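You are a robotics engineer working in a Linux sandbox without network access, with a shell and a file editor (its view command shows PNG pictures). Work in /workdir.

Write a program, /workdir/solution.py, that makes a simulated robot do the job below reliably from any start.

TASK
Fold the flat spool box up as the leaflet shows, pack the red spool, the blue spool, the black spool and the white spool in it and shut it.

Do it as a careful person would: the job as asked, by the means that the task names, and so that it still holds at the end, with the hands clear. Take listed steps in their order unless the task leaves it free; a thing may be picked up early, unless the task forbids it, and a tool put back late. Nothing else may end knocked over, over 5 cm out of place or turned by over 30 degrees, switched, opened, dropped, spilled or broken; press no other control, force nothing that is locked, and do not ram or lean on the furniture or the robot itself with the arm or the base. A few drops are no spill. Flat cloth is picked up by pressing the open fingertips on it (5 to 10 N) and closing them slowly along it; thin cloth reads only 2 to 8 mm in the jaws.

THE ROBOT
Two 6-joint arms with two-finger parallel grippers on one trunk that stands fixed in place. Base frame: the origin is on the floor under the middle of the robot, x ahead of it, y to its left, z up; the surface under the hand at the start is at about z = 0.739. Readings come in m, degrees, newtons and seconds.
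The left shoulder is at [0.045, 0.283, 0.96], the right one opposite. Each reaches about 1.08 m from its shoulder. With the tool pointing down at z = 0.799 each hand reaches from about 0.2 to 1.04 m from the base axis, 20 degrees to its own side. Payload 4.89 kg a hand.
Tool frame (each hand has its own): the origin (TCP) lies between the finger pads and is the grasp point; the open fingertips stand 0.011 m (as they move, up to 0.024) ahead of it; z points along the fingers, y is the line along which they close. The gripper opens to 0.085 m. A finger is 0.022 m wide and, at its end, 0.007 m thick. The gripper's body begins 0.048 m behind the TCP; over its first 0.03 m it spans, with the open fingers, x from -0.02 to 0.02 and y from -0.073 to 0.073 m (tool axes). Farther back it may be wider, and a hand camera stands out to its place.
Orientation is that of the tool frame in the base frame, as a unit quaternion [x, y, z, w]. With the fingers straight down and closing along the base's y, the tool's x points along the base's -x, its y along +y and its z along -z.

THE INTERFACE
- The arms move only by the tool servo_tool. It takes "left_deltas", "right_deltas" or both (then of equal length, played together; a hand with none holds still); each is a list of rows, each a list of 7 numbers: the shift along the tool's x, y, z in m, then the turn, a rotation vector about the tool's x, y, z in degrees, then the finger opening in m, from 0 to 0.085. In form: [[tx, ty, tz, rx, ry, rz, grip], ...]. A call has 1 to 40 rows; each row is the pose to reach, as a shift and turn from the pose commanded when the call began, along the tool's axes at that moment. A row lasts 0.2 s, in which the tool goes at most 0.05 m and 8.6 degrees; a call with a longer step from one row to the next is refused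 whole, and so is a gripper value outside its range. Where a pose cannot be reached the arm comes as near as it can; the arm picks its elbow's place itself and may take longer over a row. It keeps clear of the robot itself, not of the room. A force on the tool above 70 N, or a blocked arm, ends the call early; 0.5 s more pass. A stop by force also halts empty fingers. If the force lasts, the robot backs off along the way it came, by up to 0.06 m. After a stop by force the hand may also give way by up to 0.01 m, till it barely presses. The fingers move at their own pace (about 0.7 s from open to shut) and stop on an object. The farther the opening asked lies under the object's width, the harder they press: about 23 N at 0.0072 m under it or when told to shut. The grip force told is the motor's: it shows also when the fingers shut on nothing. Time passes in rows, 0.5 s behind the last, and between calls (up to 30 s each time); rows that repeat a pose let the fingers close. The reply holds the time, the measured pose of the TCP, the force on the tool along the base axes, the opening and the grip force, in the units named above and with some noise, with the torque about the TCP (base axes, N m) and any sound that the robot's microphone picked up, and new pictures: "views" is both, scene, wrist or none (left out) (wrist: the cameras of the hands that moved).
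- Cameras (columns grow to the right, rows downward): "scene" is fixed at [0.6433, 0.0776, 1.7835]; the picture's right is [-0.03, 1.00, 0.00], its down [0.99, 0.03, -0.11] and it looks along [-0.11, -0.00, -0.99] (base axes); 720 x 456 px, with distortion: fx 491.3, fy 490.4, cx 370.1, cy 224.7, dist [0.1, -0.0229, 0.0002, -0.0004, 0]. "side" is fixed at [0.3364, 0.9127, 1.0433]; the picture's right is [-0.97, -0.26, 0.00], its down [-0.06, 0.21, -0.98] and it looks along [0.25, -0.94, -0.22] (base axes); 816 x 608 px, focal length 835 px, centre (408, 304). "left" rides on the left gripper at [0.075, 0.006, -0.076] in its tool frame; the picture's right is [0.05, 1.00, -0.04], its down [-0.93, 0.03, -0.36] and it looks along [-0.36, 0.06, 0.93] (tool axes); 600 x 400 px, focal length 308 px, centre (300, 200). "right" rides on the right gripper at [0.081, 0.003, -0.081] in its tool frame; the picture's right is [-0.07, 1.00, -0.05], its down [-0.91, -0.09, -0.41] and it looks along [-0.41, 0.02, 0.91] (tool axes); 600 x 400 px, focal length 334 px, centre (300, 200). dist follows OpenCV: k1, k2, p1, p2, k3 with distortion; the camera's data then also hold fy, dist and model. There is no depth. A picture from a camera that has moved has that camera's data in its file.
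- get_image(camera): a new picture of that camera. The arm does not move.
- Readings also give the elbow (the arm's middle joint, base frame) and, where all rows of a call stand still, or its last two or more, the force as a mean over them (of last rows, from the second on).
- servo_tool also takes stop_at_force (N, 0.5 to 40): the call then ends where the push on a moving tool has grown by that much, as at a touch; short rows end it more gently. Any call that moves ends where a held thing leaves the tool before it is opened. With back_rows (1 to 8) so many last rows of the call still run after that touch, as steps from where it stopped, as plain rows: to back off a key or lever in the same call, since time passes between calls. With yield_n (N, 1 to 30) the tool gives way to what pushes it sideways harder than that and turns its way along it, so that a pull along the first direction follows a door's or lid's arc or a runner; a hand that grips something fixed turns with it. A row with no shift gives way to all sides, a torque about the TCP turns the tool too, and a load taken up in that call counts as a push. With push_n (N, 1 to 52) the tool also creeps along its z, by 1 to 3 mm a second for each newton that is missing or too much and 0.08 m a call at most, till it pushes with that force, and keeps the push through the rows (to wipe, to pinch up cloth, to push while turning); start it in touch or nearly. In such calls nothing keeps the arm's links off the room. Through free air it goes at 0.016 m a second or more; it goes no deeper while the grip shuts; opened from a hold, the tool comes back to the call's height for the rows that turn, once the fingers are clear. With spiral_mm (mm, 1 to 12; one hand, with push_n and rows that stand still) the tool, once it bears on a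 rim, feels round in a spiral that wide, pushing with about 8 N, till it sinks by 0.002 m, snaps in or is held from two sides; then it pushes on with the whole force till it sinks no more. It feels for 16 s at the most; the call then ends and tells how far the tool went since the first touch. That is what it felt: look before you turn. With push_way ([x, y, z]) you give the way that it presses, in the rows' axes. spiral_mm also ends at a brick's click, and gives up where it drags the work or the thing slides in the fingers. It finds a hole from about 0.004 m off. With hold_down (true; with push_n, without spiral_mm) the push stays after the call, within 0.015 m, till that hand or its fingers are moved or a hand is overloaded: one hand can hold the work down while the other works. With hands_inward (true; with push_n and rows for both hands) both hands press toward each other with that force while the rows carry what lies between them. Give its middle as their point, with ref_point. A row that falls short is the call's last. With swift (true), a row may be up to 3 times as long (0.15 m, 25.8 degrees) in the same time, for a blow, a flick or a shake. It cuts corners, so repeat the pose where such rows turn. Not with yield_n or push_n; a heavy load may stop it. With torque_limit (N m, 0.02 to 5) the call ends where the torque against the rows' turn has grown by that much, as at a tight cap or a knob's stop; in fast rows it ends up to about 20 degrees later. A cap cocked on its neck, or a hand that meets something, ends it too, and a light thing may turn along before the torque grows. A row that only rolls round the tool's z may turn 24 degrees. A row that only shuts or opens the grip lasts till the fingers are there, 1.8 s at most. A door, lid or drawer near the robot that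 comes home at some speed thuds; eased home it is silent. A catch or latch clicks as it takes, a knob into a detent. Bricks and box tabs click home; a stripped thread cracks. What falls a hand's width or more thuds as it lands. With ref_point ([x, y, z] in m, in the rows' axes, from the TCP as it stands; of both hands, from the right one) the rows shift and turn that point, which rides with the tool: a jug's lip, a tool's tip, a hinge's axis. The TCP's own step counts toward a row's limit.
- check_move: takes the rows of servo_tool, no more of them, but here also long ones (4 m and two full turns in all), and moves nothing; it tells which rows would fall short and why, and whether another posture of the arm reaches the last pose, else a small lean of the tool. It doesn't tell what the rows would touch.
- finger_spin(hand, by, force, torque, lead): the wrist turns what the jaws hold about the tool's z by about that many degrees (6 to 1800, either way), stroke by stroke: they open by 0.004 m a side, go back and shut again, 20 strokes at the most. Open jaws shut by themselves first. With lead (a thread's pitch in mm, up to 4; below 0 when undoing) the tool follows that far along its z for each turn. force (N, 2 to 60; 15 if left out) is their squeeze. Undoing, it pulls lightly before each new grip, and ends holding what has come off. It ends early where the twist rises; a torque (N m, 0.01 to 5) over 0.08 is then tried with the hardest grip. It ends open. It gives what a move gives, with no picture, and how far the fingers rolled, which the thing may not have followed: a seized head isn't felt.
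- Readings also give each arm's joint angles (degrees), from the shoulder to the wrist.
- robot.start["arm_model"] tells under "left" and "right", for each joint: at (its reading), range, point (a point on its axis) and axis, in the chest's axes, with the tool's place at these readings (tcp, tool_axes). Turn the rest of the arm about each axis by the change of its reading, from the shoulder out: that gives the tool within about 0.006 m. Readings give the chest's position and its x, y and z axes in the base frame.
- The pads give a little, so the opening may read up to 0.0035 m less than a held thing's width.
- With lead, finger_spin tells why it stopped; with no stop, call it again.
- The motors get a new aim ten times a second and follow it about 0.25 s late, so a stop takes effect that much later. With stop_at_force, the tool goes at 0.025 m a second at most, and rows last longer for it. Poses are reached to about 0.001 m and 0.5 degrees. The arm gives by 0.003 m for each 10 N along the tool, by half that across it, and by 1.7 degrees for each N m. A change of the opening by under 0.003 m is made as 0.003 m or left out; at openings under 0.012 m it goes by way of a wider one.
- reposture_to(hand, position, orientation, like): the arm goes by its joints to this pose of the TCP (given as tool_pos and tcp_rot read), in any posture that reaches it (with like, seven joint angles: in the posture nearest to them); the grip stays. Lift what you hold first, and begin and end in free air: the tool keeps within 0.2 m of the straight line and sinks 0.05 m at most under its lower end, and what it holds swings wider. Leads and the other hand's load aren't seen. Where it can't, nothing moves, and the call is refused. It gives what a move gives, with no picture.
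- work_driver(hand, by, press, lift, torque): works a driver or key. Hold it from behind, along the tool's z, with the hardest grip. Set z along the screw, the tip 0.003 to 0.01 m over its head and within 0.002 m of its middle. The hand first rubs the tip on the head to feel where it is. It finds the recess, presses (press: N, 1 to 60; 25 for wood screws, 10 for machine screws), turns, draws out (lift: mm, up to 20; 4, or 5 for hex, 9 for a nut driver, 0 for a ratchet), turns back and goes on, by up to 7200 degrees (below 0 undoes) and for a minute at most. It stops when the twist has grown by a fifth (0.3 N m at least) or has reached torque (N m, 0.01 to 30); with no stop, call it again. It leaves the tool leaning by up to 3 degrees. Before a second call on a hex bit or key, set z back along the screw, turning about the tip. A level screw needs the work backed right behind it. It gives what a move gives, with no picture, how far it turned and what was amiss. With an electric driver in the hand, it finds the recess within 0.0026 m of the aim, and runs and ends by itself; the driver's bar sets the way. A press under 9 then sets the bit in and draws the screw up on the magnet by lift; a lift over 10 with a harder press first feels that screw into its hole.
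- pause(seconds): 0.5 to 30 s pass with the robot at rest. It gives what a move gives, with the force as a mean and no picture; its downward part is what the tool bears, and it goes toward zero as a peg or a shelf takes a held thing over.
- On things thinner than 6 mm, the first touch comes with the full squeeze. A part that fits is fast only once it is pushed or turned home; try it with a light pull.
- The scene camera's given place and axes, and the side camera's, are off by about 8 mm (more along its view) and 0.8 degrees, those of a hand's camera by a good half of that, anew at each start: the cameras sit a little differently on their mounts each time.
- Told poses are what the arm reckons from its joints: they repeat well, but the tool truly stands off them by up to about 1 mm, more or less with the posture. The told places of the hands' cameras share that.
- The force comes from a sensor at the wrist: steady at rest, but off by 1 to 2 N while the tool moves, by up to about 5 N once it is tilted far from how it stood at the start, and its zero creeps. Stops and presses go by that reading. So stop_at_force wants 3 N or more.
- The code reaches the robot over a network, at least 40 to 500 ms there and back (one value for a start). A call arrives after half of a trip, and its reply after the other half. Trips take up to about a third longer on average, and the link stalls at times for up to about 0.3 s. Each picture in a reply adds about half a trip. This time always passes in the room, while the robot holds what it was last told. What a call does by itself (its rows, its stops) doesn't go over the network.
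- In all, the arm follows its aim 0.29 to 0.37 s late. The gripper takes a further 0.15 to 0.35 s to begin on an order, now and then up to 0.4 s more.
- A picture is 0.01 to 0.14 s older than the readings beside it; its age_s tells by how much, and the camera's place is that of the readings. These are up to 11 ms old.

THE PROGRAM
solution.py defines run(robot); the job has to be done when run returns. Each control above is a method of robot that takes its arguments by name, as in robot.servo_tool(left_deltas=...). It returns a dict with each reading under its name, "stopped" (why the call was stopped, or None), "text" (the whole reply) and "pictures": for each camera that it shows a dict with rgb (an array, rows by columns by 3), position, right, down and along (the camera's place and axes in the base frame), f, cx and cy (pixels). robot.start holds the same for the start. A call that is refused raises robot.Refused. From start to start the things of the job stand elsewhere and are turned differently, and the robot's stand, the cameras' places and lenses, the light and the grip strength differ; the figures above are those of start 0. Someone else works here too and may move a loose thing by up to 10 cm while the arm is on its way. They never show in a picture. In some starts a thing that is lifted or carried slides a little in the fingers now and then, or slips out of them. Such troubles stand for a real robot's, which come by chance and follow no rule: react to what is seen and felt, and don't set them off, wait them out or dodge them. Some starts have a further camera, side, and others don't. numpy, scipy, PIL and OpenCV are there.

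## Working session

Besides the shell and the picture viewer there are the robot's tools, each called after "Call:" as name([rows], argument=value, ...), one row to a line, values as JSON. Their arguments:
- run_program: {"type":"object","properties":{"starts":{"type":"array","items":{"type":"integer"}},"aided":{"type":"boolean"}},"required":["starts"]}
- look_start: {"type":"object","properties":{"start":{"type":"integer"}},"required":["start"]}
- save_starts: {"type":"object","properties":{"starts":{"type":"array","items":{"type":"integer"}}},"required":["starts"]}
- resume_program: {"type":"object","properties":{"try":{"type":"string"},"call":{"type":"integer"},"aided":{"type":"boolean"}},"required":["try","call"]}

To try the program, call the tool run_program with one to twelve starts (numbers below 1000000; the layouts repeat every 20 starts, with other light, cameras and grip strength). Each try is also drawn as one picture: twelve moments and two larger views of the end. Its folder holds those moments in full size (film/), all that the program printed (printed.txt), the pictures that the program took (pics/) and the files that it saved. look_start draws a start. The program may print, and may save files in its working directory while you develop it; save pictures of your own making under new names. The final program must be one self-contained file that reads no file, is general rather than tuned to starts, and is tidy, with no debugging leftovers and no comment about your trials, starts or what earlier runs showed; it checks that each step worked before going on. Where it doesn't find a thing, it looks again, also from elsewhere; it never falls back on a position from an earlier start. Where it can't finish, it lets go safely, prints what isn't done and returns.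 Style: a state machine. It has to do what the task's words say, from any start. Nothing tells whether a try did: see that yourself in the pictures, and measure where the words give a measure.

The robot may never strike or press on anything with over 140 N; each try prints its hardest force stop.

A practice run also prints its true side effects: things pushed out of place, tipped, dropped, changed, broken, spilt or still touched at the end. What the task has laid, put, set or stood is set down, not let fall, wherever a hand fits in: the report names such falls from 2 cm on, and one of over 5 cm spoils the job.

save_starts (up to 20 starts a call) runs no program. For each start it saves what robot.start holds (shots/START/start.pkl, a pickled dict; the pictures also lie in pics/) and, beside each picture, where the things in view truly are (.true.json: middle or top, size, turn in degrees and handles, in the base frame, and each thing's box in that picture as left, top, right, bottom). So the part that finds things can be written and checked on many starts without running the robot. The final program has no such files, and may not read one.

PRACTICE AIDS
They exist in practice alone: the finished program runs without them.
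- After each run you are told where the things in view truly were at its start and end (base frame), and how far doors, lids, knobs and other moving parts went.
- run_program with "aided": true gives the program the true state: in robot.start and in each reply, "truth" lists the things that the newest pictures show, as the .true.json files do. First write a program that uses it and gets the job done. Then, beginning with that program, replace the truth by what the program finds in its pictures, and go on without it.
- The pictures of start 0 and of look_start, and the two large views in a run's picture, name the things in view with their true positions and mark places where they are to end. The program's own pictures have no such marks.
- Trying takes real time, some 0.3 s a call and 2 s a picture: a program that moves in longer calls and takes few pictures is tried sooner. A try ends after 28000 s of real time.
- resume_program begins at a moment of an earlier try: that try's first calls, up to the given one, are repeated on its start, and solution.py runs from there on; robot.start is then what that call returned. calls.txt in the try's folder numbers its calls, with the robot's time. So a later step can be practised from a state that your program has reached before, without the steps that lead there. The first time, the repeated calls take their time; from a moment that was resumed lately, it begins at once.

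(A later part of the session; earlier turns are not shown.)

```bash
cd /workdir && cat src/p0_head.py src/p1_model.py src/p2_vision.py
```

```text
"""Fold the flat spool box up, pack the four spools in it and shut it.

Lengths are in mm, angles in degrees and forces in newtons.  The box frame lies on the table
under the middle of the box's floor, with Y toward the lid, Z up and X toward the side wall that
is away from the robot while the box is folded.  It is left-handed where the lid points to the
robot's right, so that one set of motions serves both ways round.
"""
from collections import Counter, namedtuple
from enum import Enum

import cv2
import numpy as np
from scipy import ndimage
from scipy.spatial import cKDTree
from scipy.spatial.transform import Rotation

EX, EY, EZ = np.eye(3)
HANDS = ("left", "right")
SPOOLS = ("red", "blue", "black", "white")
FAR, NEAR = 1, -1


class Trouble(Exception):
    """A step did not work out."""


def sin(angle):
    return np.sin(np.radians(angle))


def cos(angle):
    return np.cos(np.radians(angle))


def vec(*parts):
    return np.hstack(parts).astype(float)


def norm(vectors):
    return np.linalg.norm(vectors, axis=-1)


def unit(vectors):
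    vectors = np.asarray(vectors, float)
    return vectors / (norm(vectors)[..., None] + 1e-12)


def wrap(angle, period=360):
    return (angle + period / 2) % period - period / 2


def turn(axis, angle):
    return cv2.Rodrigues(np.radians(angle) * np.asarray(axis, float))[0]


def aim(along, camera=-EX):
    """Tool axes for fingers that point `along`, with the hand's camera on the side `camera`."""
    z = unit(along)
    y = unit(np.cross(z, camera))
    return np.column_stack([np.cross(y, z), y, z])


# ------------------------------------------------------------------------------------------------
# The box: its cut, to a scale that is measured at each start
# ------------------------------------------------------------------------------------------------

CARD = 3.0
SIDE_X, SIDE_EDGE_X, WING_X = 81.7, 121.0, 77.0
EAR_Y, WALL_Y, RIM_Y, INNER_Y, INNER_EDGE_Y = 83.25, 86.65, 125.6, 132.2, 169.5
FLAP_Y, FLAP_EDGE_Y = 288.7, 320.0


def cut():
    """The panels, parents first: fold, parent fold, point of the crease, way out, convex outline."""
    def band(y0, x0, y1, x1):
        return [(-x0, y0), (x0, y0), (x1, y1), (-x1, y1)]

    panels = [
        ("floor", None, 0 * EY, EY, band(-WALL_Y, SIDE_X, WALL_Y, SIDE_X)),
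        ("front", "floor", -WALL_Y * EY, -EY, band(-WALL_Y, 84, -RIM_Y, 84)),
        ("rim", "front", -RIM_Y * EY, -EY, band(-RIM_Y, 79.3, -INNER_Y, 78.8)),
        ("inner", "rim", -INNER_Y * EY, -EY, band(-INNER_Y, 78.8, -INNER_EDGE_Y, 75.8)),
        ("back", "floor", WALL_Y * EY, EY, band(WALL_Y, 83, RIM_Y, 83)),
        ("lid", "back", RIM_Y * EY, EY, band(RIM_Y, 78.6, FLAP_Y, 78.6)),
        ("flap", "lid", FLAP_Y * EY, EY, band(FLAP_Y, 73, FLAP_EDGE_Y, 61)),
    ]
    for s in (FAR, NEAR):
        side = [(SIDE_X, -EAR_Y), (SIDE_EDGE_X, -EAR_Y), (SIDE_EDGE_X, EAR_Y), (SIDE_X, EAR_Y)]
        tab = [(27, -INNER_EDGE_Y), (62.5, -INNER_EDGE_Y), (60.5, -172.5), (30, -172.5)]
        wing = [(WING_X, 131), (83.6, 133), (89.7, 137.2), (97, 146), (108.8, 166), (108.8, 270), (WING_X, 283)]
        panels += [
            (("side", s), "floor", s * SIDE_X * EX, s * EX, np.multiply(side, (s, 1))),
            (("tab", s), "inner", -INNER_EDGE_Y * EY, -EY, np.multiply(tab, (s, 1))),
            (("wing", s), "lid", s * WING_X * EX, s * EX, np.multiply(wing, (s, 1))),
        ]
        for name, t, end in (("front ear", -1, 133.3), ("back ear", 1, 129.6)):
            ear = [(85.5, EAR_Y), (119, EAR_Y), (119, end - 20), (109, end), (85.5, end)]
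            panels.append(((name, s), ("side", s), t * EAR_Y * EY, t * EY, np.multiply(ear, (s, t))))
    return panels


PANELS = [(name, parent, crease + EZ * CARD / 2, np.cross(out, EZ),
           np.array([(x, y, z) for z in (0, CARD) for x, y in outline]))
          for name, parent, crease, out, outline in cut()]
PANEL_OF_CORNER = np.repeat(np.arange(len(PANELS)), [len(panel[-1]) for panel in PANELS])


class Frame:
    """A frame on the table; `side` is -1 where it is left-handed."""

    def __init__(self, x=0.0, y=0.0, z=0.0, yaw=0.0, side=1, scale=1.0):
        self.origin = vec(x, y, z)
        self.axes = turn(EZ, yaw) * (side, 1, 1)
        self.side = side
        self.scale = scale

    def to_base(self, points):
        return self.origin + self.scale * np.asarray(points, float) @ self.axes.T

    def from_base(self, points):
        return (points - self.origin) @ self.axes / self.scale


def box_frame(belief):
    return Frame(*(belief[key] for key in ("x", "y", "z", "yaw", "side", "scale")))


def box_corners(belief):
    """The corners of all panels in the base frame, folded as `belief` tells."""
    placed = {None: (np.eye(3), np.zeros(3))}
    corners = []
    for name, parent, crease, axis, points in PANELS:
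        rotation, shift = placed[parent]
        if belief[name]:
            fold = turn(axis, belief[name])
            rotation, shift = rotation @ fold, shift + rotation @ (crease - fold @ crease)
        placed[name] = rotation, shift
        corners.append(points @ rotation.T + shift)
    return box_frame(belief).to_base(np.vstack(corners))


def mount_keys(camera):
    """A camera's errors: shift and turn along its own axes, and how far the card's edge blooms."""
    return [(camera, i) for i in range(7)]


def first_belief(table_z):
    """All that is estimated from pictures: the box's pose, size and folds, and the cameras' errors."""
    belief = {"x": 0.0, "y": 0.0, "z": table_z, "yaw": 0.0, "side": 1, "scale": 1.0}
    belief.update({panel[0]: 0.0 for panel in PANELS})
    belief.update({key: 0.0 for camera in HANDS + ("scene",) for key in mount_keys(camera)})
    return belief


# ------------------------------------------------------------------------------------------------
# Seeing
# ------------------------------------------------------------------------------------------------

def sample(image, pixels, outside=0):
    pixels = np.asarray(pixels, np.float32)
    grid = pixels.reshape(-1, pixels.shape[-2], 2)
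    found = cv2.remap(image.astype(np.float32), grid, None, cv2.INTER_LINEAR, borderValue=(outside,) * 3)
    return found.reshape(pixels.shape[:-1] + image.shape[2:])


def tint_of(rgb):
    """Colour without brightness."""
    return (rgb + 2) / (rgb.sum(-1, keepdims=True) + 6)


def commonest(tints, radius=0.03):
    tints = tints[::max(1, len(tints) // 800)]
    alike = norm(tints[:, None] - tints) < radius
    return np.median(tints[alike[alike.sum(1).argmax()]], axis=0)


class View:
    """A picture with its camera.  `palette` holds the tints of table and card in this camera."""

    def __init__(self, camera, picture):
        self.camera = camera
        self.rgb = np.asarray(picture["rgb"], np.float32)
        self.smooth = cv2.GaussianBlur(self.rgb, (0, 0), 1.0)
        self.tint = tint_of(self.smooth)
        self.place = 1000 * np.asarray(picture["position"], float)
        u, _, v = np.linalg.svd(np.column_stack([picture[key] for key in ("right", "down", "along")]))
        self.axes = u @ v
        self.focal = picture["f"]
        self.lens = np.array([[self.focal, 0, picture["cx"] - 0.5],
                              [0, picture.get("fy") or self.focal, picture["cy"] - 0.5], [0, 0, 1]])
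        self.distortion = np.asarray(picture.get("dist", np.zeros(5)), float)
        self.palette = self.is_table = self.is_card = self.edge = self.edge_normal = None

    def pose(self, belief):
        error = np.array([belief[key] for key in mount_keys(self.camera)])
        return self.place + self.axes @ error[:3], self.axes @ turn(error[3:6], 1.0)

    def ideal(self, belief, points):
        """Base points in pixels from the picture's centre, as a lens without distortion shows them."""
        place, axes = self.pose(belief)
        local = (points - place) @ axes
        return self.focal * local[..., :2] / np.maximum(local[..., 2:], 5.0)

    def pixels(self, belief, points):
        x, y = np.moveaxis(np.clip(self.ideal(belief, points) / self.focal, -1.3, 1.3), -1, 0)
        k1, k2, p1, p2, k3 = self.distortion[:5]
        rr = x * x + y * y
        radial = 1 + rr * (k1 + rr * (k2 + rr * k3))
        bent = np.stack([x * radial + 2 * p1 * x * y + p2 * (rr + 2 * x * x),
                         y * radial + 2 * p2 * x * y + p1 * (rr + 2 * y * y)], -1)
        return bent * self.lens.diagonal()[:2] + self.lens[:2, 2]

    def sort_pixels(self, palette):
        """Tell table from card, and find the points where the one borders on the other."""
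        self.palette = table, card = palette
        gap = norm(card - table)
        share = ((self.tint - table) @ (card - table) / gap ** 2).astype(np.float32)
        astray = norm(self.tint - table - share[..., None] * (card - table))
        lit = self.smooth.sum(-1) > 45
        self.is_table = lit & (np.abs(share) < 0.3) & (astray < 0.05)
        self.is_card = lit & (astray < 0.04) & (np.abs((share - 1) * gap - 0.03) < 0.075)
        contours = cv2.findContours((share > 0.5).astype(np.uint8), cv2.RETR_LIST, cv2.CHAIN_APPROX_NONE)[0]
        points = np.vstack([np.zeros((1, 2))] + [c[::2, 0] for c in contours if len(c) > 40])
        soft = cv2.GaussianBlur(share, (0, 0), 1.2)
        normals = -unit(np.column_stack([sample(cv2.Sobel(soft, -1, *d), points) for d in ((1, 0), (0, 1))]))
        for _ in range(2):
            inner, here, outer = (sample(share, points + step * normals) for step in (-0.7, 0, 0.7))
            points = points + normals * np.clip(1.4 * (here - 0.5) / np.maximum(inner - outer, 0.01), -1, 1)[:, None]
        good = ((sample(self.is_card, points - 3 * normals) + sample(self.is_card, points - 6 * normals) > 0.9)
                & (sample(self.is_table, points + 3 * normals) > 0.5) & (inner - outer > 0.12))
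        self.edge = self.focal * cv2.undistortPoints(points[:, None], self.lens, self.distortion)[good, 0]
        self.edge_normal = normals[good]
        return self


def silhouette(corners):
    """Points along the outline of the projected box, their normals and the corners that they lie between."""
    hulls = []
    for panel in range(len(PANELS)):
        own = np.flatnonzero(PANEL_OF_CORNER == panel)
        hulls.append(own[cv2.convexHull(corners[own].astype(np.float32), returnPoints=False)[:, 0]])
    first, second = np.hstack(hulls), np.hstack([np.roll(hull, -1) for hull in hulls])
    run = corners[second] - corners[first]
    normals = unit(run[:, ::-1] * (1, -1))
    counts = np.clip(norm(run) / 3, 1, 150).astype(int)
    edge = np.repeat(np.arange(len(run)), counts)
    points = corners[first[edge]] + run[edge] * np.hstack([(np.arange(n) + 0.5) / n for n in counts])[:, None]
    beyond = (points + 1.5 * normals[edge]) @ normals.T - (corners[first] * normals).sum(1)
    starts = np.cumsum([0] + [len(hull) for hull in hulls[:-1]])
    free = np.maximum.reduceat(beyond, starts, axis=1).min(1) > 0.8
    edge = edge[free]
    return points[free], normals[edge], first[edge], second[edge]


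def fit_box(views, belief, slack, reach=16.0):
    """Fit the entries of `belief` that `slack` names, each within about its slack, to the card's edges.

    Returns the new belief and how many edge points bear it out.
    """
    keys = list(slack)
    spread = np.array([slack[key] for key in keys], float)
    prior = np.array([belief[key] for key in keys], float)
    moved = np.zeros(len(keys))

    def believed(change):
        return {**belief, **dict(zip(keys, prior + spread * change))}

    def match(trial):
        corners, pairs = box_corners(trial), []
        for view in views:
            points, normals, first, second = silhouette(view.ideal(trial, corners))
            weight = 2 * reach + 4
            distance, nearest = cKDTree(np.hstack([points, weight * normals])).query(
                np.hstack([view.edge, weight * view.edge_normal]))
            near = distance < 2 * reach + 2
            pairs.append((view.edge[near], first[nearest[near]], second[nearest[near]]))
        return pairs

    def misfit(trial, pairs):
        corners, errors = box_corners(trial), []
        for view, (edge, first, second) in zip(views, pairs):
            seen = view.ideal(trial, corners)
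            normals = unit((seen[second] - seen[first])[:, ::-1] * (1, -1))
            errors.append(((edge - seen[first]) * normals).sum(1) - trial[view.camera, 6])
        return np.hstack(errors)

    for reach in np.hstack([np.geomspace(reach, 1.0, 8), 1.0, 1.0]):
        pairs = match(believed(moved))
        errors = misfit(believed(moved), pairs)
        slopes = np.column_stack([(misfit(believed(moved + 1e-3 * step), pairs) - errors) / 1e-3
                                  for step in np.eye(len(keys))])
        weights = 1 / (1 + (errors / reach) ** 2) ** 2
        weighed = slopes.T * weights / reach ** 2
        moved -= np.linalg.solve(weighed @ slopes + np.eye(len(keys)), weighed @ errors + moved)
    return believed(moved), weights.sum()
```

```bash
cd /workdir && cat src/p3_table.py src/p4_arms.py
```

```text
CELL = 4.0
GRID = np.stack(np.meshgrid(np.arange(100, 1200, CELL), np.arange(-900, 900, CELL), indexing="ij"), -1)
SPOOL_RADII = np.arange(21.0, 30.1, 1.5)
SPOOL_HEIGHT = 24.0

Spool = namedtuple("Spool", "place radius score")


def at_height(places, z):
    return np.concatenate([places, np.full(np.shape(places)[:-1] + (1,), z)], -1)


def cells(places):
    """Base x and y as column and row of the table's grid."""
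    return ((np.asarray(places)[..., :2] - GRID[0, 0]) / CELL)[..., ::-1]


def cover(shapes, size=GRID.shape[:2]):
    """The mask that the convex hulls of these sets of pixels cover."""
    mask = np.zeros(size, np.uint8)
    for shape in shapes:
        cv2.fillConvexPoly(mask, cv2.convexHull(np.round(8 * shape).astype(np.int32)), 1, shift=3)
    return mask > 0


def by_panel(corners):
    return [corners[PANEL_OF_CORNER == panel] for panel in range(len(PANELS))]


def room(blocked):
    """For each cell, how far it is to the nearest blocked one."""
    return CELL * ndimage.distance_transform_edt(~blocked)


def table_tint(views, belief):
    """The commonest of the cooler tints ahead of the robot."""
    zone = GRID[(np.abs(GRID[..., 0] - 720) < 150) & (np.abs(GRID[..., 1]) < 550)]
    tints = np.vstack([sample(view.tint, view.pixels(belief, at_height(zone, belief["z"]))) for view in views])
    tints = tints[tints.sum(1) > 0.99]
    coolness = tints[:, 2] - tints[:, 0]
    return commonest(tints[coolness >= np.median(coolness)])


def card_tint(views, belief):
    """The commonest tint within the box's outline."""
    corners = box_corners(belief)
    tints = np.vstack([view.tint[cover(by_panel(view.pixels(belief, corners)), view.rgb.shape[:2])] for view in views])
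    if len(tints) < 1000:
        raise Trouble(f"the {views[0].camera} camera does not show the box")
    return commonest(tints)


def find_box(views, belief, table_tints, yaws):
    """Search the whole table for a gap of the box's shape in it.  Returns the rough belief, or None."""
    plane = at_height(GRID, belief["z"])
    table = np.max([sample(norm(view.tint - table_tints[view.camera]) < 0.07, view.pixels(belief, plane))
                    for view in views], axis=0)
    eye, half, best = views[0].pose(belief)[0], int(400 / CELL), (0,)
    for yaw in yaws:
        corners = box_corners({**belief, "yaw": yaw})
        shadow = eye + (corners - eye) * ((belief["z"] - eye[2]) / (corners[:, 2:] - eye[2]))
        inside = cover(by_panel(cells(shadow) - cells((belief["x"], belief["y"])) + half), (2 * half + 1,) * 2)
        around = (room(inside) < 25) & ~inside
        score = cv2.filter2D(table, -1, around / around.sum() - 2 * inside / inside.sum())
        cell = np.unravel_index(score.argmax(), score.shape)
        best = max(best, (score[cell], *GRID[cell], yaw))
    return {**belief, **dict(zip(("x", "y", "yaw"), best[1:]))} if best[0] > 0.45 else None


def spool_colour(rgb, ground, card):
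    red, _, blue = tint_of(rgb) - card
    if red > 0.06:
        return "red"
    if blue - red > 0.36:
        return "blue"
    return "white" if rgb.sum() > 1.15 * ground.sum() else "black"


def find_spools(view, belief, middle=(730, 0), span=(380, 780), step=1.5):
    """The roundest flange of each colour that the view shows within `span` of `middle`."""
    axes = [np.arange(mid - half, mid + half, step) for mid, half in zip(middle, span)]
    places = np.stack(np.meshgrid(*axes, indexing="ij"), -1)
    pixels = view.pixels(belief, at_height(places, belief["z"] + SPOOL_HEIGHT))
    rgb, ground = sample(view.rgb, pixels), sample(view.is_table | view.is_card, pixels) > 0.5
    shades = np.log(cv2.GaussianBlur(rgb, (0, 0), 1.2 / step) + 25)
    slope = (np.gradient(shades, step, axis=0) + 1j * np.gradient(shades, step, axis=1))
    grain = (slope ** 2).sum(-1) / ((np.abs(slope) ** 2).sum(-1) + 0.035 ** 2)
    offsets = step * np.arange(-int(44 / step), int(44 / step) + 1)
    spoke = offsets[:, None] + 1j * offsets
    scores = []
    for radius in SPOOL_RADII:
        ring = np.exp(-((np.abs(spoke) - radius) / 1.2) ** 2)
        ring = ring / ring.sum() * np.exp(2j * np.angle(spoke))
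        scores.append(sum(cv2.filter2D(part(grain).copy(), -1, part(ring).copy()) for part in (np.real, np.imag)))
    score, size, rim = np.max(scores, axis=0), np.argmax(scores, axis=0), len(offsets) // 2
    eye = view.pose(belief)[0]
    lower_flange = places + (eye[:2] - places) * (SPOOL_HEIGHT - 1) / (eye[2] - belief["z"])
    score = score + 0.5 * np.minimum(sample(score, ((lower_flange - places[0, 0]) / step)[..., ::-1]), 0.5)
    peaks = (score > 0.6) & (score == ndimage.maximum_filter(score, int(50 / step)))
    found = {}
    for cell in sorted(map(tuple, np.argwhere(peaks[rim:-rim, rim:-rim]) + rim), key=score.__getitem__):
        patch = tuple(slice(index - rim, index + rim + 1) for index in cell)
        radius = SPOOL_RADII[size[cell]]
        face, around = np.abs(np.abs(spoke) - 13) < 6, np.abs(np.abs(spoke) - radius - 9) < 4
        if ground[patch][around].mean() > 0.3:
            colour = spool_colour(np.median(rgb[patch][face], axis=0),
                                  np.median(rgb[patch][around & ground[patch]], axis=0), view.palette[1])
            found[colour] = Spool(places[cell], radius, score[cell])
    return found


# ------------------------------------------------------------------------------------------------
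# Planning on the table
# ------------------------------------------------------------------------------------------------

ARM_SIDE = {"left": 1, "right": -1}
ARM_BASE, REACH = vec(45, 420), 905.0
BEST_PLACE = vec(620, -70)
BALANCE_POINT = vec(0, 55, 0)
CARRY_GRIP_Y = 25.0


def rectangle(x0, x1, y0, y1):
    """Points all round a rectangle of the box frame."""
    corners = [(x0, y0, 0), (x1, y0, 0), (x1, y1, 0), (x0, y1, 0)]
    return np.vstack([np.linspace(corners[i - 1], corners[i], 10) for i in range(4)])


CARRIED_SHAPES = [rectangle(-80, 80, -173, 320), rectangle(-120, 120, -130, 270), rectangle(-150, 150, -45, 95)]
WORK_SHAPES = [rectangle(-185, 185, -60, 20), rectangle(-150, 150, -150, 300), rectangle(-40, 40, -250, 440)]
RESTING_SHAPES = [rectangle(-145, 145, -50, 80), rectangle(-85, 85, -200, 350)]


def pose_frame(pose, side):
    return Frame(pose[0], pose[1], 0, pose[2], side)


def reach_left(hand, places):
    """How much farther than these places the hand could reach with its fingers down."""
    return REACH - norm(places - ARM_BASE * (1, ARM_SIDE[hand]))


def to_box(belief):
    return room(cover(by_panel(cells(box_corners(belief)))))


class TableMap:
    """Where the table is, and where something tall stands on it."""

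    def __init__(self, views, belief):
        def seen_bare(some):
            plane = at_height(GRID, belief["z"])
            seen = np.max([sample(view.is_table, view.pixels(belief, plane)) for view in some], axis=0) > 0.5
            return ndimage.binary_opening(seen, iterations=2)

        blank = to_box(belief) < 12
        top = seen_bare([view for view in views if view.camera in HANDS])
        parts, _ = ndimage.label(top | blank)
        self.to_edge = room(~cover([cells(GRID[top & (parts == parts[blank][0])])]))
        bare = ndimage.binary_closing(seen_bare(views) | blank, iterations=3)
        hidden = ~bare & (self.to_edge > 20)
        tall = hidden & (room(room(~hidden) > 45) < 75)
        self.to_tall = room(tall) - room(~tall) if tall.any() else np.full(tall.shape, 1000.0)

    @staticmethod
    def lack(distances, places, wanted):
        """By how much the places fall short of the wanted distance."""
        return np.maximum(wanted - sample(distances, cells(places)), 0)

    def drawback(self, pose, side):
        """How poor a place this is for folding."""
        frame = pose_frame(pose, side)
        return (20 * self.lack(self.to_tall, frame.to_base(np.vstack(WORK_SHAPES)), 5).max()
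                + 3 * self.lack(self.to_edge, frame.to_base(np.vstack(RESTING_SHAPES) * (0.5, 1, 1)), 75).max()
                + norm((pose[:2] - BEST_PLACE * (1, side)) * (0.5, 1)) + 6 * abs(wrap(pose[2], 180)))

    def blank_route(self, belief):
        """Poses that lead the blank to the best place for folding; only its own if that will do."""
        side, start = belief["side"], vec(belief["x"], belief["y"], belief["yaw"])
        square = start[2] - wrap(start[2], 180)
        goal = min((vec(x, side * y, square) for x in range(520, 770, 10) for y in range(-130, 0, 20)),
                   key=lambda pose: self.drawback(pose, side))
        if self.drawback(start, side) < self.drawback(goal, side) + 45:
            return start[None]

        def cost(route):
            frames = [pose_frame(pose, side) for pose in route]
            shape = np.array([frame.to_base(np.vstack(CARRIED_SHAPES)) for frame in frames])
            balance = np.array([frame.to_base(BALANCE_POINT) for frame in frames])
            return (10 * self.lack(self.to_tall, shape, 20).max(1).sum() + self.lack(self.to_edge, balance, 50).sum()
                    + norm(np.diff(route, axis=0)).sum())

        vias = [start + part * (goal - start) + (dx, dy, 0)
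                for part in (0.5, 0.2) for dx in (0, -30, -60, -100) for dy in (0, -70, 70)]
        return min((np.vstack([np.linspace(start, via, 8), np.linspace(via, goal, 8)[1:]]) for via in vias), key=cost)

    @staticmethod
    def spool_room(route, side):
        """By how much a spool is out of the blank's and the hands' way, and ahead of the lid."""
        work = pose_frame(route[-1], side)
        shapes = [work.to_base(shape) for shape in WORK_SHAPES]
        shapes += [pose_frame(pose, side).to_base(shape) for pose in route for shape in CARRIED_SHAPES]
        return np.minimum(room(cover(map(cells, shapes))) - SPOOL_RADII[-1], -work.from_base(at_height(GRID, 0))[..., 1])

    def spool_spot(self, spool_room, start, hands, spools):
        """The best place in reach of all `hands` to which to take the spool at `start`, or None."""
        to_spools = np.min([norm(GRID - spool.place) for spool in spools], axis=0)
        in_reach = np.min([reach_left(hand, GRID) for hand in hands], axis=0)
        cost = norm(GRID - start)
        for distance, least, ample in ((spool_room, 12, 30), (self.to_edge, 45, 75), (self.to_tall, 70, 110),
                                       (to_spools, 75, 90), (in_reach, 10, 30)):
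            cost += np.where(distance < least, np.inf, 10 * np.maximum(ample - distance, 0))
        return GRID[np.unravel_index(cost.argmin(), cost.shape)] if np.isfinite(cost.min()) else None

    def way(self, start, goal, spools=()):
        """Places along a short way that keeps over the table and off tall things and `spools`."""
        vias = np.vstack([(start + goal) / 2, GRID[50::8, ::8].reshape(-1, 2)])
        ways = np.concatenate([np.linspace(start, vias, 20), np.linspace(vias, goal, 20)[1:]]).swapaxes(0, 1)
        burden = 1 + self.lack(self.to_tall, ways, 100) ** 2 / 100 + self.lack(self.to_edge, ways, 50) / 10
        for spool in spools:
            burden += np.maximum(85 - norm(ways - spool.place), 0) / 5
        return ways[(norm(np.diff(ways, axis=1)) * (burden[:, 1:] + burden[:, :-1])).sum(1).argmin()]

    def grasp_axes(self, place, spools):
        """Tool axes with which the open hand has the most room round a spool."""
        def cost(angle):
            x, y = turn(EZ, angle)[:2, :2].T
            fingers = place + np.outer((-1, 1), 50 * y)
            crowding = sum(np.maximum(55 - norm(fingers - spool.place), 0).sum() for spool in spools)
            bulk = place + np.array([75 * y, -75 * y, -100 * x, 55 * x])
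            return crowding + self.lack(self.to_tall, bulk, 25).sum() + abs(angle) / 30

        return aim(-EZ, turn(EZ, min(range(-90, 91, 15), key=cost)) @ -EX)


# ------------------------------------------------------------------------------------------------
# Moving
# ------------------------------------------------------------------------------------------------

OPEN = 85.0
FINGER_HALF_WIDTH, FINGER_THICKNESS = 11.0, 7.0
GIVE = vec(0.15, 0.15, 0.3)
MOST_ROWS = 40
CAMERA_PLACE, CAMERA_PITCH = vec(81, 0, -80), 29.0
DOWN = aim(-EZ)

Pose = namedtuple("Pose", "tip axes gap", defaults=(None, None))
Pose.__doc__ = "Where the point between the fingertips goes; axes and gap stay as they are where left out."


def tip_ahead(gap):
    """How far the fingertips stand ahead of the TCP."""
    return 24 - 57 * (1 - np.sqrt(1 - ((gap / 2 - 6) / 57) ** 2))


def nudged(pose, step):
    return pose._replace(tip=pose.tip + step)


def drawn_back(pose, distance):
    return nudged(pose, -distance * pose.axes[:, 2])


def viewpoint(eye, target, camera=-EX):
    """The pose in which the hand's camera stands at `eye` and has `target` in view above the fingers."""
    axes = aim(np.subtract(target, eye), camera) @ turn(EY, CAMERA_PITCH)
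    return Pose(eye - axes @ CAMERA_PLACE + axes[:, 2] * tip_ahead(OPEN), axes, OPEN)


def turn_between(start, end):
    return Rotation.from_matrix(start.T @ end).as_rotvec(degrees=True)


class Arms:
    """Moves the hands through poses that are given in `frame`."""

    def __init__(self, robot):
        self.robot = robot
        self.reading = robot.start
        self.frame = Frame()
        self.sounds = ""
        self.aimed = {hand: self.measured(hand) + (min(OPEN, self.gap(hand)),) for hand in HANDS}

    def measured(self, hand):
        return (1000 * np.asarray(self.reading[hand + "_tool_pos"], float),
                Rotation.from_quat(self.reading[hand + "_tcp_rot"]).as_matrix())

    def gap(self, hand):
        return 1000 * self.reading[hand + "_opening"]

    def force(self, hand):
        return np.asarray(self.reading[hand + "_ft_force"], float) @ self.frame.axes

    def tip(self, hand):
        """Where the fingertips are."""
        tcp, axes = self.measured(hand)
        return self.frame.from_base(tcp + axes[:, 2] * tip_ahead(self.aimed[hand][2]))

    def goal(self, hand):
        """Where the fingertips would be if nothing were in their way."""
        tcp, axes, gap = self.aimed[hand]
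        return self.frame.from_base(tcp + axes[:, 2] * tip_ahead(gap))

    def _rows(self, paths, pace):
        rows = {hand: [self.aimed[hand]] for hand in paths}
        for poses in zip(*paths.values()):
            legs = {}
            for hand, pose in zip(paths, poses):
                tcp, axes, gap = rows[hand][-1]
                gap = gap if pose.gap is None else pose.gap
                end = axes if pose.axes is None else self.frame.axes @ pose.axes * (1, self.frame.side, 1)
                shift = self.frame.to_base(pose.tip) - end[:, 2] * tip_ahead(gap) - tcp
                legs[hand] = tcp, axes, shift, turn_between(axes, end), gap
            count = 1 + int(max(max(norm(leg[2]) / pace, norm(leg[3]) / 8) for leg in legs.values()))
            for hand, (tcp, axes, shift, swing, gap) in legs.items():
                rows[hand] += [(tcp + part * shift, axes @ turn(swing, part), gap)
                               for part in np.arange(1, count + 1) / count]
        return {hand: rows[hand][1:] for hand in paths}

    def _deltas(self, hand, rows):
        start, axes, _ = self.aimed[hand]
        return [vec((tcp - start) @ axes / 1000, turn_between(axes, end), gap / 1000).tolist()
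                for tcp, end, gap in rows]

    def _note(self, reading):
        self.reading = reading
        self.sounds += " ".join(line for line in reading["text"].splitlines() if "heard" in line)

    def move(self, paths, pace=30, rest=0, **options):
        """Go through each hand's poses by `pace` a row, then stand for `rest` rows.  False if stopped."""
        rows = {hand: own + own[-1:] * rest for hand, own in self._rows(paths, pace).items()}
        leader = next(iter(paths))
        if "push_way" in options:
            options["push_way"] = (self.frame.axes @ options["push_way"] @ self.aimed[leader][1]).tolist()
        for first in range(0, len(rows[leader]), MOST_ROWS):
            batch = {hand: own[first:first + MOST_ROWS] for hand, own in rows.items()}
            self._note(self.robot.servo_tool(**{hand + "_deltas": self._deltas(hand, batch[hand]) for hand in paths},
                                             **options))
            stopped, strayed = bool(self.reading["stopped"]), None
            for hand in paths:
                tcp, axes, gap = batch[hand][-1]
                place, attitude = self.measured(hand)
                unloaded = place - attitude @ (np.dot(self.reading[hand + "_ft_force"], attitude) * GIVE)
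                askew = norm(turn_between(attitude, axes)) > 4
                if stopped or "push_n" in options:
                    tcp, axes = unloaded, attitude if askew else axes
                elif askew or norm(unloaded - tcp) > 9:
                    tcp, axes, strayed = unloaded, attitude, hand
                self.aimed[hand] = tcp, axes, gap
            if strayed:
                raise Trouble(f"the {strayed} hand fell short of its aim")
            if stopped:
                return False
        return True

    def go(self, hand, *poses, **options):
        return self.move({hand: poses}, **options)

    def shift(self, hand, *steps, gap=None, **options):
        """Move by each of the steps, all counted from where the hand is aimed now."""
        return self.go(hand, *(Pose(self.goal(hand) + step, gap=gap) for step in steps), **options)

    def travel(self, paths, pace=40):
        """Move through free air and come to rest."""
        if not self.move(paths, pace, rest=2):
            raise Trouble("a hand was stopped on its way: " + self.reading["stopped"])
        for hand in paths:
            self.aimed[hand] = self.measured(hand) + self.aimed[hand][2:]

    def hop(self, hand, height, *poses):
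        """Travel to the poses by way of `height`."""
        here, there = self.goal(hand), poses[0].tip
        self.travel({hand: [Pose(vec(here[:2], max(here[2], height))),
                            poses[0]._replace(tip=vec(there[:2], max(there[2], height))), *poses]})

    def touch(self, hand, step, force=4):
        """Feel along `step`.  True if something was met."""
        return not self.shift(hand, step, stop_at_force=force)

    def pause(self, seconds):
        self._note(self.robot.pause(seconds=seconds))

    def view(self, hand):
        return View(hand, self.robot.get_image(camera=hand)["pictures"][hand])
```

```bash
cd /workdir && cat src/p5_folds.py
```

```text
# ------------------------------------------------------------------------------------------------
# The folding motions, in the box frame.  Card springs back, so each crease is taken past its
# angle and held there to set.
# ------------------------------------------------------------------------------------------------

FORK = 40.0
SETTING_TIME = 9.0
WALL_HEIGHT = RIM_Y - WALL_Y + CARD
BACK_CREASE = vec(0, WALL_Y, CARD / 2)


class Leaf(namedtuple("Leaf", "crease out length camera")):
    """A stretch of card that lies flat from `crease` outward and is swung up about it."""

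    def pad_on(self, angle, overlap, lean):
        """The outer finger's pad bears on the free edge and reaches past it by `overlap`."""
        along, under = self.out * cos(angle) + EZ * sin(angle), self.out * sin(angle) - EZ * cos(angle)
        up, inward = self.out * sin(lean) + EZ * cos(lean), EZ * sin(lean) - self.out * cos(lean)
        pad = self.crease + along * self.length + under * CARD / 2 - overlap * (up if angle < 90 - lean else along)
        return Pose(pad + inward * FORK / 2, aim(-up, self.camera), FORK)


SIDE_LEAF = {s: Leaf(vec(s * SIDE_X, -20, CARD / 2), s * EX, SIDE_EDGE_X - SIDE_X, -EY) for s in (FAR, NEAR)}
FRONT_LEAF = Leaf(vec(0, -WALL_Y, CARD / 2), -EY, INNER_EDGE_Y - WALL_Y, -EX)
INNER_LEAF = Leaf(vec(0, 2 - RIM_Y, CARD / 2), -EY, INNER_EDGE_Y - RIM_Y + 2, -EX)
BACK_LEAF = Leaf(BACK_CREASE, EY, FLAP_EDGE_Y - WALL_Y - 1, -EX)
FLAP_LEAF = Leaf(vec(0, FLAP_Y, CARD / 2), EY, FLAP_EDGE_Y - FLAP_Y, -EX)


def bend_lip(arms, hand, leaf, push, angle):
    """Press a pad against a flat leaf's edge and draw it up, so that it stays off the table."""
    arms.hop(hand, 70, nudged(leaf.pad_on(0, 0, 6), 4 * leaf.out + 6 * EZ))
    arms.touch(hand, -9 * EZ)
    arms.shift(hand, -0.2 * EZ, rest=6, push_n=push, push_way=-leaf.out)
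    arms.shift(hand, *(leaf.length * (EZ * sin(a) - leaf.out * (1 - cos(a))) for a in range(4, angle + 1, 4)))
    drop = 0.6 * leaf.length * sin(angle)
    back = leaf.length * (1 - cos(angle))
    arms.shift(hand, *(leaf.out * out - EZ * down for out, down in ((back / 2, drop * 0.55), (back, drop), (back + 8, drop))),
               pace=4)


def fork_under(arms, hand, leaf, angle, overlap):
    """Lower the open hand over a bent lip, with the outer pad just outside of it."""
    beside = nudged(leaf.pad_on(angle, overlap, 20), 6 * leaf.out)
    arms.hop(hand, 70, nudged(beside, 4 * EZ))
    arms.go(hand, beside)


def fold_side(arms, hand, s, start, peak):
    leaf = SIDE_LEAF[s]

    def at(angle):
        return leaf.pad_on(angle, np.interp(angle, (40, 70), (3, 11)), 20)

    start = 10 if start < 25 else min(start - 5, 65)
    fork_under(arms, hand, leaf, start, 3)
    arms.go(hand, *(nudged(at(a), -3 * leaf.out * (a < 45)) for a in np.arange(start, 70, 5)),
            *map(at, np.linspace(70, peak, 10)), rest=2)
    arms.pause(SETTING_TIME + 1)
    arms.go(hand, *map(at, np.linspace(peak, 70, 8)), rest=2)


def fold_ear(arms, hand, s, end, peak):
    """Sweep the ear at the front (end -1) or back (end 1) of a raised side inward with the shut fingers."""
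    def at(angle):
        along, ahead = end * EY * cos(angle) - s * EX * sin(angle), -end * EY * sin(angle) - s * EX * cos(angle)
        bulk = CARD / 2 + FINGER_HALF_WIDTH * abs(ahead[0]) + FINGER_THICKNESS * abs(ahead[1])
        return Pose(vec(s * SIDE_X, end * EAR_Y, 13) + 27 * along - bulk * ahead, aim(0.12 * ahead - EZ), 0)

    arms.hop(hand, 70, at(-50))
    arms.go(hand, *map(at, np.linspace(-50, peak, 16)), rest=1)
    arms.pause(SETTING_TIME - 1)
    arms.go(hand, *map(at, np.linspace(peak, 70, 7)))


def raise_front(arms, hand, start):
    def at(angle, overlap=None):
        return FRONT_LEAF.pad_on(angle, overlap or np.interp(angle, (30, 70), (6, 20)), 20)

    start = max(start, 7)
    fork_under(arms, hand, FRONT_LEAF, start, 6)
    arms.go(hand, *(nudged(at(a), EY * min(6, a / 2.5)) for a in np.linspace(start, 70, 13)),
            at(72, 35), at(76, 50), *(at(a, 52) for a in (80, 85, 90, 95)), rest=4)
    arms.go(hand, at(85, 50), at(75, 45), at(65, 25), at(55, 15), at(45, 10), at(35, 10), rest=2)
    arms.shift(hand, vec(0, -5, 45))


def roll_front(arms, hand, start):
    """Stand the front wall up, roll the inner wall over the ears and pinch its tabs into the slots."""
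    gap, rim = 34, INNER_Y - RIM_Y

    def inner_pad(y, z):
        return Pose(vec(0, y - gap / 2, z), DOWN, gap)

    def behind_wall(angle):
        return inner_pad(-WALL_Y - FRONT_LEAF.length * cos(angle) - 13, FRONT_LEAF.length * sin(angle) - 12.5)

    def over_rim(angle):
        return inner_pad(-WALL_Y + (rim + 28) * sin(angle) - CARD / 2 * cos(angle) - FINGER_THICKNESS,
                         WALL_HEIGHT - CARD / 2 + (rim + 28) * cos(angle) + CARD / 2 * sin(angle))

    arms.hop(hand, 110, nudged(behind_wall(start - 4), -11 * EY))
    arms.go(hand, *map(behind_wall, np.linspace(start - 4, 90, 9)), rest=1)
    arms.go(hand, *map(over_rim, (20, 40, 60, 75, 90)), pace=3, rest=2)
    arms.go(hand, inner_pad(-58, 14), inner_pad(-58, 4), pace=3, rest=2)
    for squeeze in (28, 25, 22, 19, 16, 13, 9, 3):
        width = max(arms.gap(hand) - 3, rim + CARD)
        arms.go(hand, Pose(vec(0, (width - CARD) / 2 - WALL_Y, np.interp(width, (14, 22), (7, 4))), gap=squeeze), rest=2)
    arms.shift(hand, -3 * EZ, pace=1, rest=4)
    arms.shift(hand, 0 * EZ, gap=20, rest=2)
    arms.shift(hand, 60 * EZ, pace=15)


def press_rim(arms, hand, x):
    arms.hop(hand, 70, Pose(vec(x, 4.5 - WALL_Y, WALL_HEIGHT + 12), DOWN, 0))
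    arms.touch(hand, -15 * EZ)
    arms.shift(hand, 0 * EZ, rest=5, push_n=18)
    arms.shift(hand, 20 * EZ)


def lid_axes(angle):
    """The way along the lid to its flap, and the way its inside faces."""
    return vec(0, cos(angle), sin(angle)), vec(0, -sin(angle), cos(angle))


def raise_back(arms, hand, start):
    """Swing back wall and lid up as one, by the lip of the flap."""
    def at(angle, overlap):
        return BACK_LEAF.pad_on(angle, overlap, np.interp(angle, (2, 18, 35, 100), (20, 45, 45, 10)))

    start = max(start, 2)
    fork_under(arms, hand, BACK_LEAF, start, 4)
    angles = np.hstack([start, np.arange(start + 3, 104, 5), 105])
    arms.go(hand, *(nudged(at(a, np.interp(a, (10, 35), (4, 20))), -2 * EY) for a in angles), pace=11, rest=1)
    arms.pause(SETTING_TIME - 1)
    arms.go(hand, *(at(a, 20) for a in np.linspace(100, 33, 10)), rest=1)
    arms.shift(hand, vec(0, 50, 25))


def pinch_and_roll(arms, hand, grip, out, back):
    """Pinch a panel of the lid, turn it along the poses `out`, hold it, and ease it along `back`."""
    wide = grip._replace(gap=50)
    arms.travel({hand: [drawn_back(wide, 75), wide]})
    arms.go(hand, grip, rest=3)
    arms.go(hand, *out, rest=20)
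    arms.go(hand, *back, rest=1)
    loose = back[-1]._replace(gap=20)
    arms.go(hand, loose)
    arms.go(hand, drawn_back(loose, 60))


def fold_wing(arms, hand, s, slope, start, peak):
    """A wing is left springy, short of upright: its friction on the side is what keeps the lid shut."""
    ahead, inside = lid_axes(slope)

    def at(angle):
        along = s * EX * cos(angle) + inside * sin(angle)
        return Pose(BACK_CREASE + 163 * ahead + s * WING_X * EX + 19.2 * along,
                    aim(-ahead * cos(22) - along * sin(22), -s * along), 0)

    arms.hop(hand, 230, Pose(vec(80 * s, 330, 210), DOWN))
    pinch_and_roll(arms, hand, at(start), [at(a) for a in np.linspace(start, peak, 16)],
                   [at(a) for a in np.linspace(peak, 55, 7)])
    arms.travel({hand: [Pose(vec(80 * s, 330, 230), DOWN)]})


def fold_flap(arms, hand, slope, start):
    def at(angle, tilt):
        along = lid_axes(tilt + angle)[0]
        return Pose(BACK_CREASE + (FLAP_Y - WALL_Y) * lid_axes(tilt)[0] + 9 * along, aim(-along), 0)

    arms.hop(hand, 230, Pose(vec(0, 330, 210), DOWN))
    pinch_and_roll(arms, hand, at(start, slope), [at(*step) for step in np.linspace((start, slope), (110, 22), 16)],
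                   [at(*step) for step in np.linspace((110, 22), (64, slope), 8)])


def crimp_flap(arms, hand, slope, peak):
    """Close the fingers round the flap's crease, one on the lid and one on the flap."""
    def at(angle, tilt=slope + 4, ease=0, out=0):
        lean = min(38, (180 - angle) / 2)
        contact = 26 * lid_axes(angle)[0] - CARD / 2 * lid_axes(angle)[1]
        gap = (contact[2] + CARD / 2) / cos(lean)
        middle = contact - gap / 2 * lid_axes(-lean)[1] + (FLAP_Y - WALL_Y + out) * EY
        return Pose(BACK_CREASE + turn(EX, tilt) @ middle, aim(-lid_axes(tilt - lean)[0]), gap + ease)

    arms.travel({hand: [at(62, slope - 6, out=30)]})
    arms.go(hand, at(62, slope - 6), *map(at, np.linspace(62, 110, 7)), rest=1)
    for angle in np.linspace(120, peak, 4):
        arms.go(hand, at(angle, ease=-2), rest=2)
    arms.pause(SETTING_TIME)
    arms.go(hand, *(at(a, ease=4) for a in np.linspace(peak, 62, 10)), at(62, slope - 6, 4), at(62, slope - 6, 4, 40))


def lower_lid(arms, hands, back, lid):
    """Press the wings in from both sides and carry the lid down by them till they are between the sides."""
    def squeeze(back, lid, half_width):
        ahead, inside = lid_axes(back + lid)
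        middle = BACK_CREASE + (RIM_Y - WALL_Y) * lid_axes(back)[0] + 128 * ahead + 21 * inside
        axes = {s: aim(vec(-0.2 * s, -0.25 * s, -1)) for s in hands}
        return {hand: Pose(middle + s * (half_width * EX - FINGER_HALF_WIDTH * axes[s][:, 0]), axes[s], 0)
                for s, hand in hands.items()}

    def paths(steps):
        return {hand: [squeeze(*step)[hand] for step in steps] for hand in hands.values()}

    beside = squeeze(back, lid, WING_X + 35)
    for hand in hands.values():
        arms.hop(hand, 250, nudged(beside[hand], 80 * EZ))
    arms.travel({hand: [pose] for hand, pose in beside.items()})
    arms.move(paths([(back, lid, WING_X - 0.5)]), pace=6, rest=2)
    totals = np.linspace(back + lid, 165, 14)
    backs = np.minimum(totals - lid, np.interp(totals, (145, 165), (91, 88.5)))
    arms.move(paths([(b, total - b, WING_X - 0.5) for b, total in zip(backs, totals)]), pace=10, rest=3)
    arms.move(paths([(88.5, 76.5, WING_X + 18)]), pace=6, rest=2)
    arms.travel({hand: [Pose(arms.goal(hand) + 60 * EZ)] for hand in hands.values()})


def tuck_flap(arms, presser, guide):
    """Press the lid home while the other hand guides the flap in behind the front wall."""
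    arms.travel({guide: [Pose(vec(0, -170, 130), aim(vec(0, 1, -1)), 0), Pose(vec(0, -110, 80))]})
    arms.hop(presser, 130, Pose(vec(0, -45, 100), aim(vec(0, -0.2, -1)), 0))
    arms.move({presser: [Pose(vec(0, -45, 72))], guide: [Pose(vec(0, -92, 50))]}, pace=15)
    arms.go(guide, Pose(vec(0, -80.5, 50)), pace=4, rest=1)
    arms.go(presser, Pose(vec(0, -45, 58)), pace=4, rest=1)
    arms.go(guide, Pose(vec(0, -140, 100)))
    arms.go(presser, Pose(vec(0, -47, WALL_HEIGHT - 1)), pace=3, rest=1)
    arms.pause(SETTING_TIME + 1)
    arms.shift(presser, 15 * EZ, pace=5)
```

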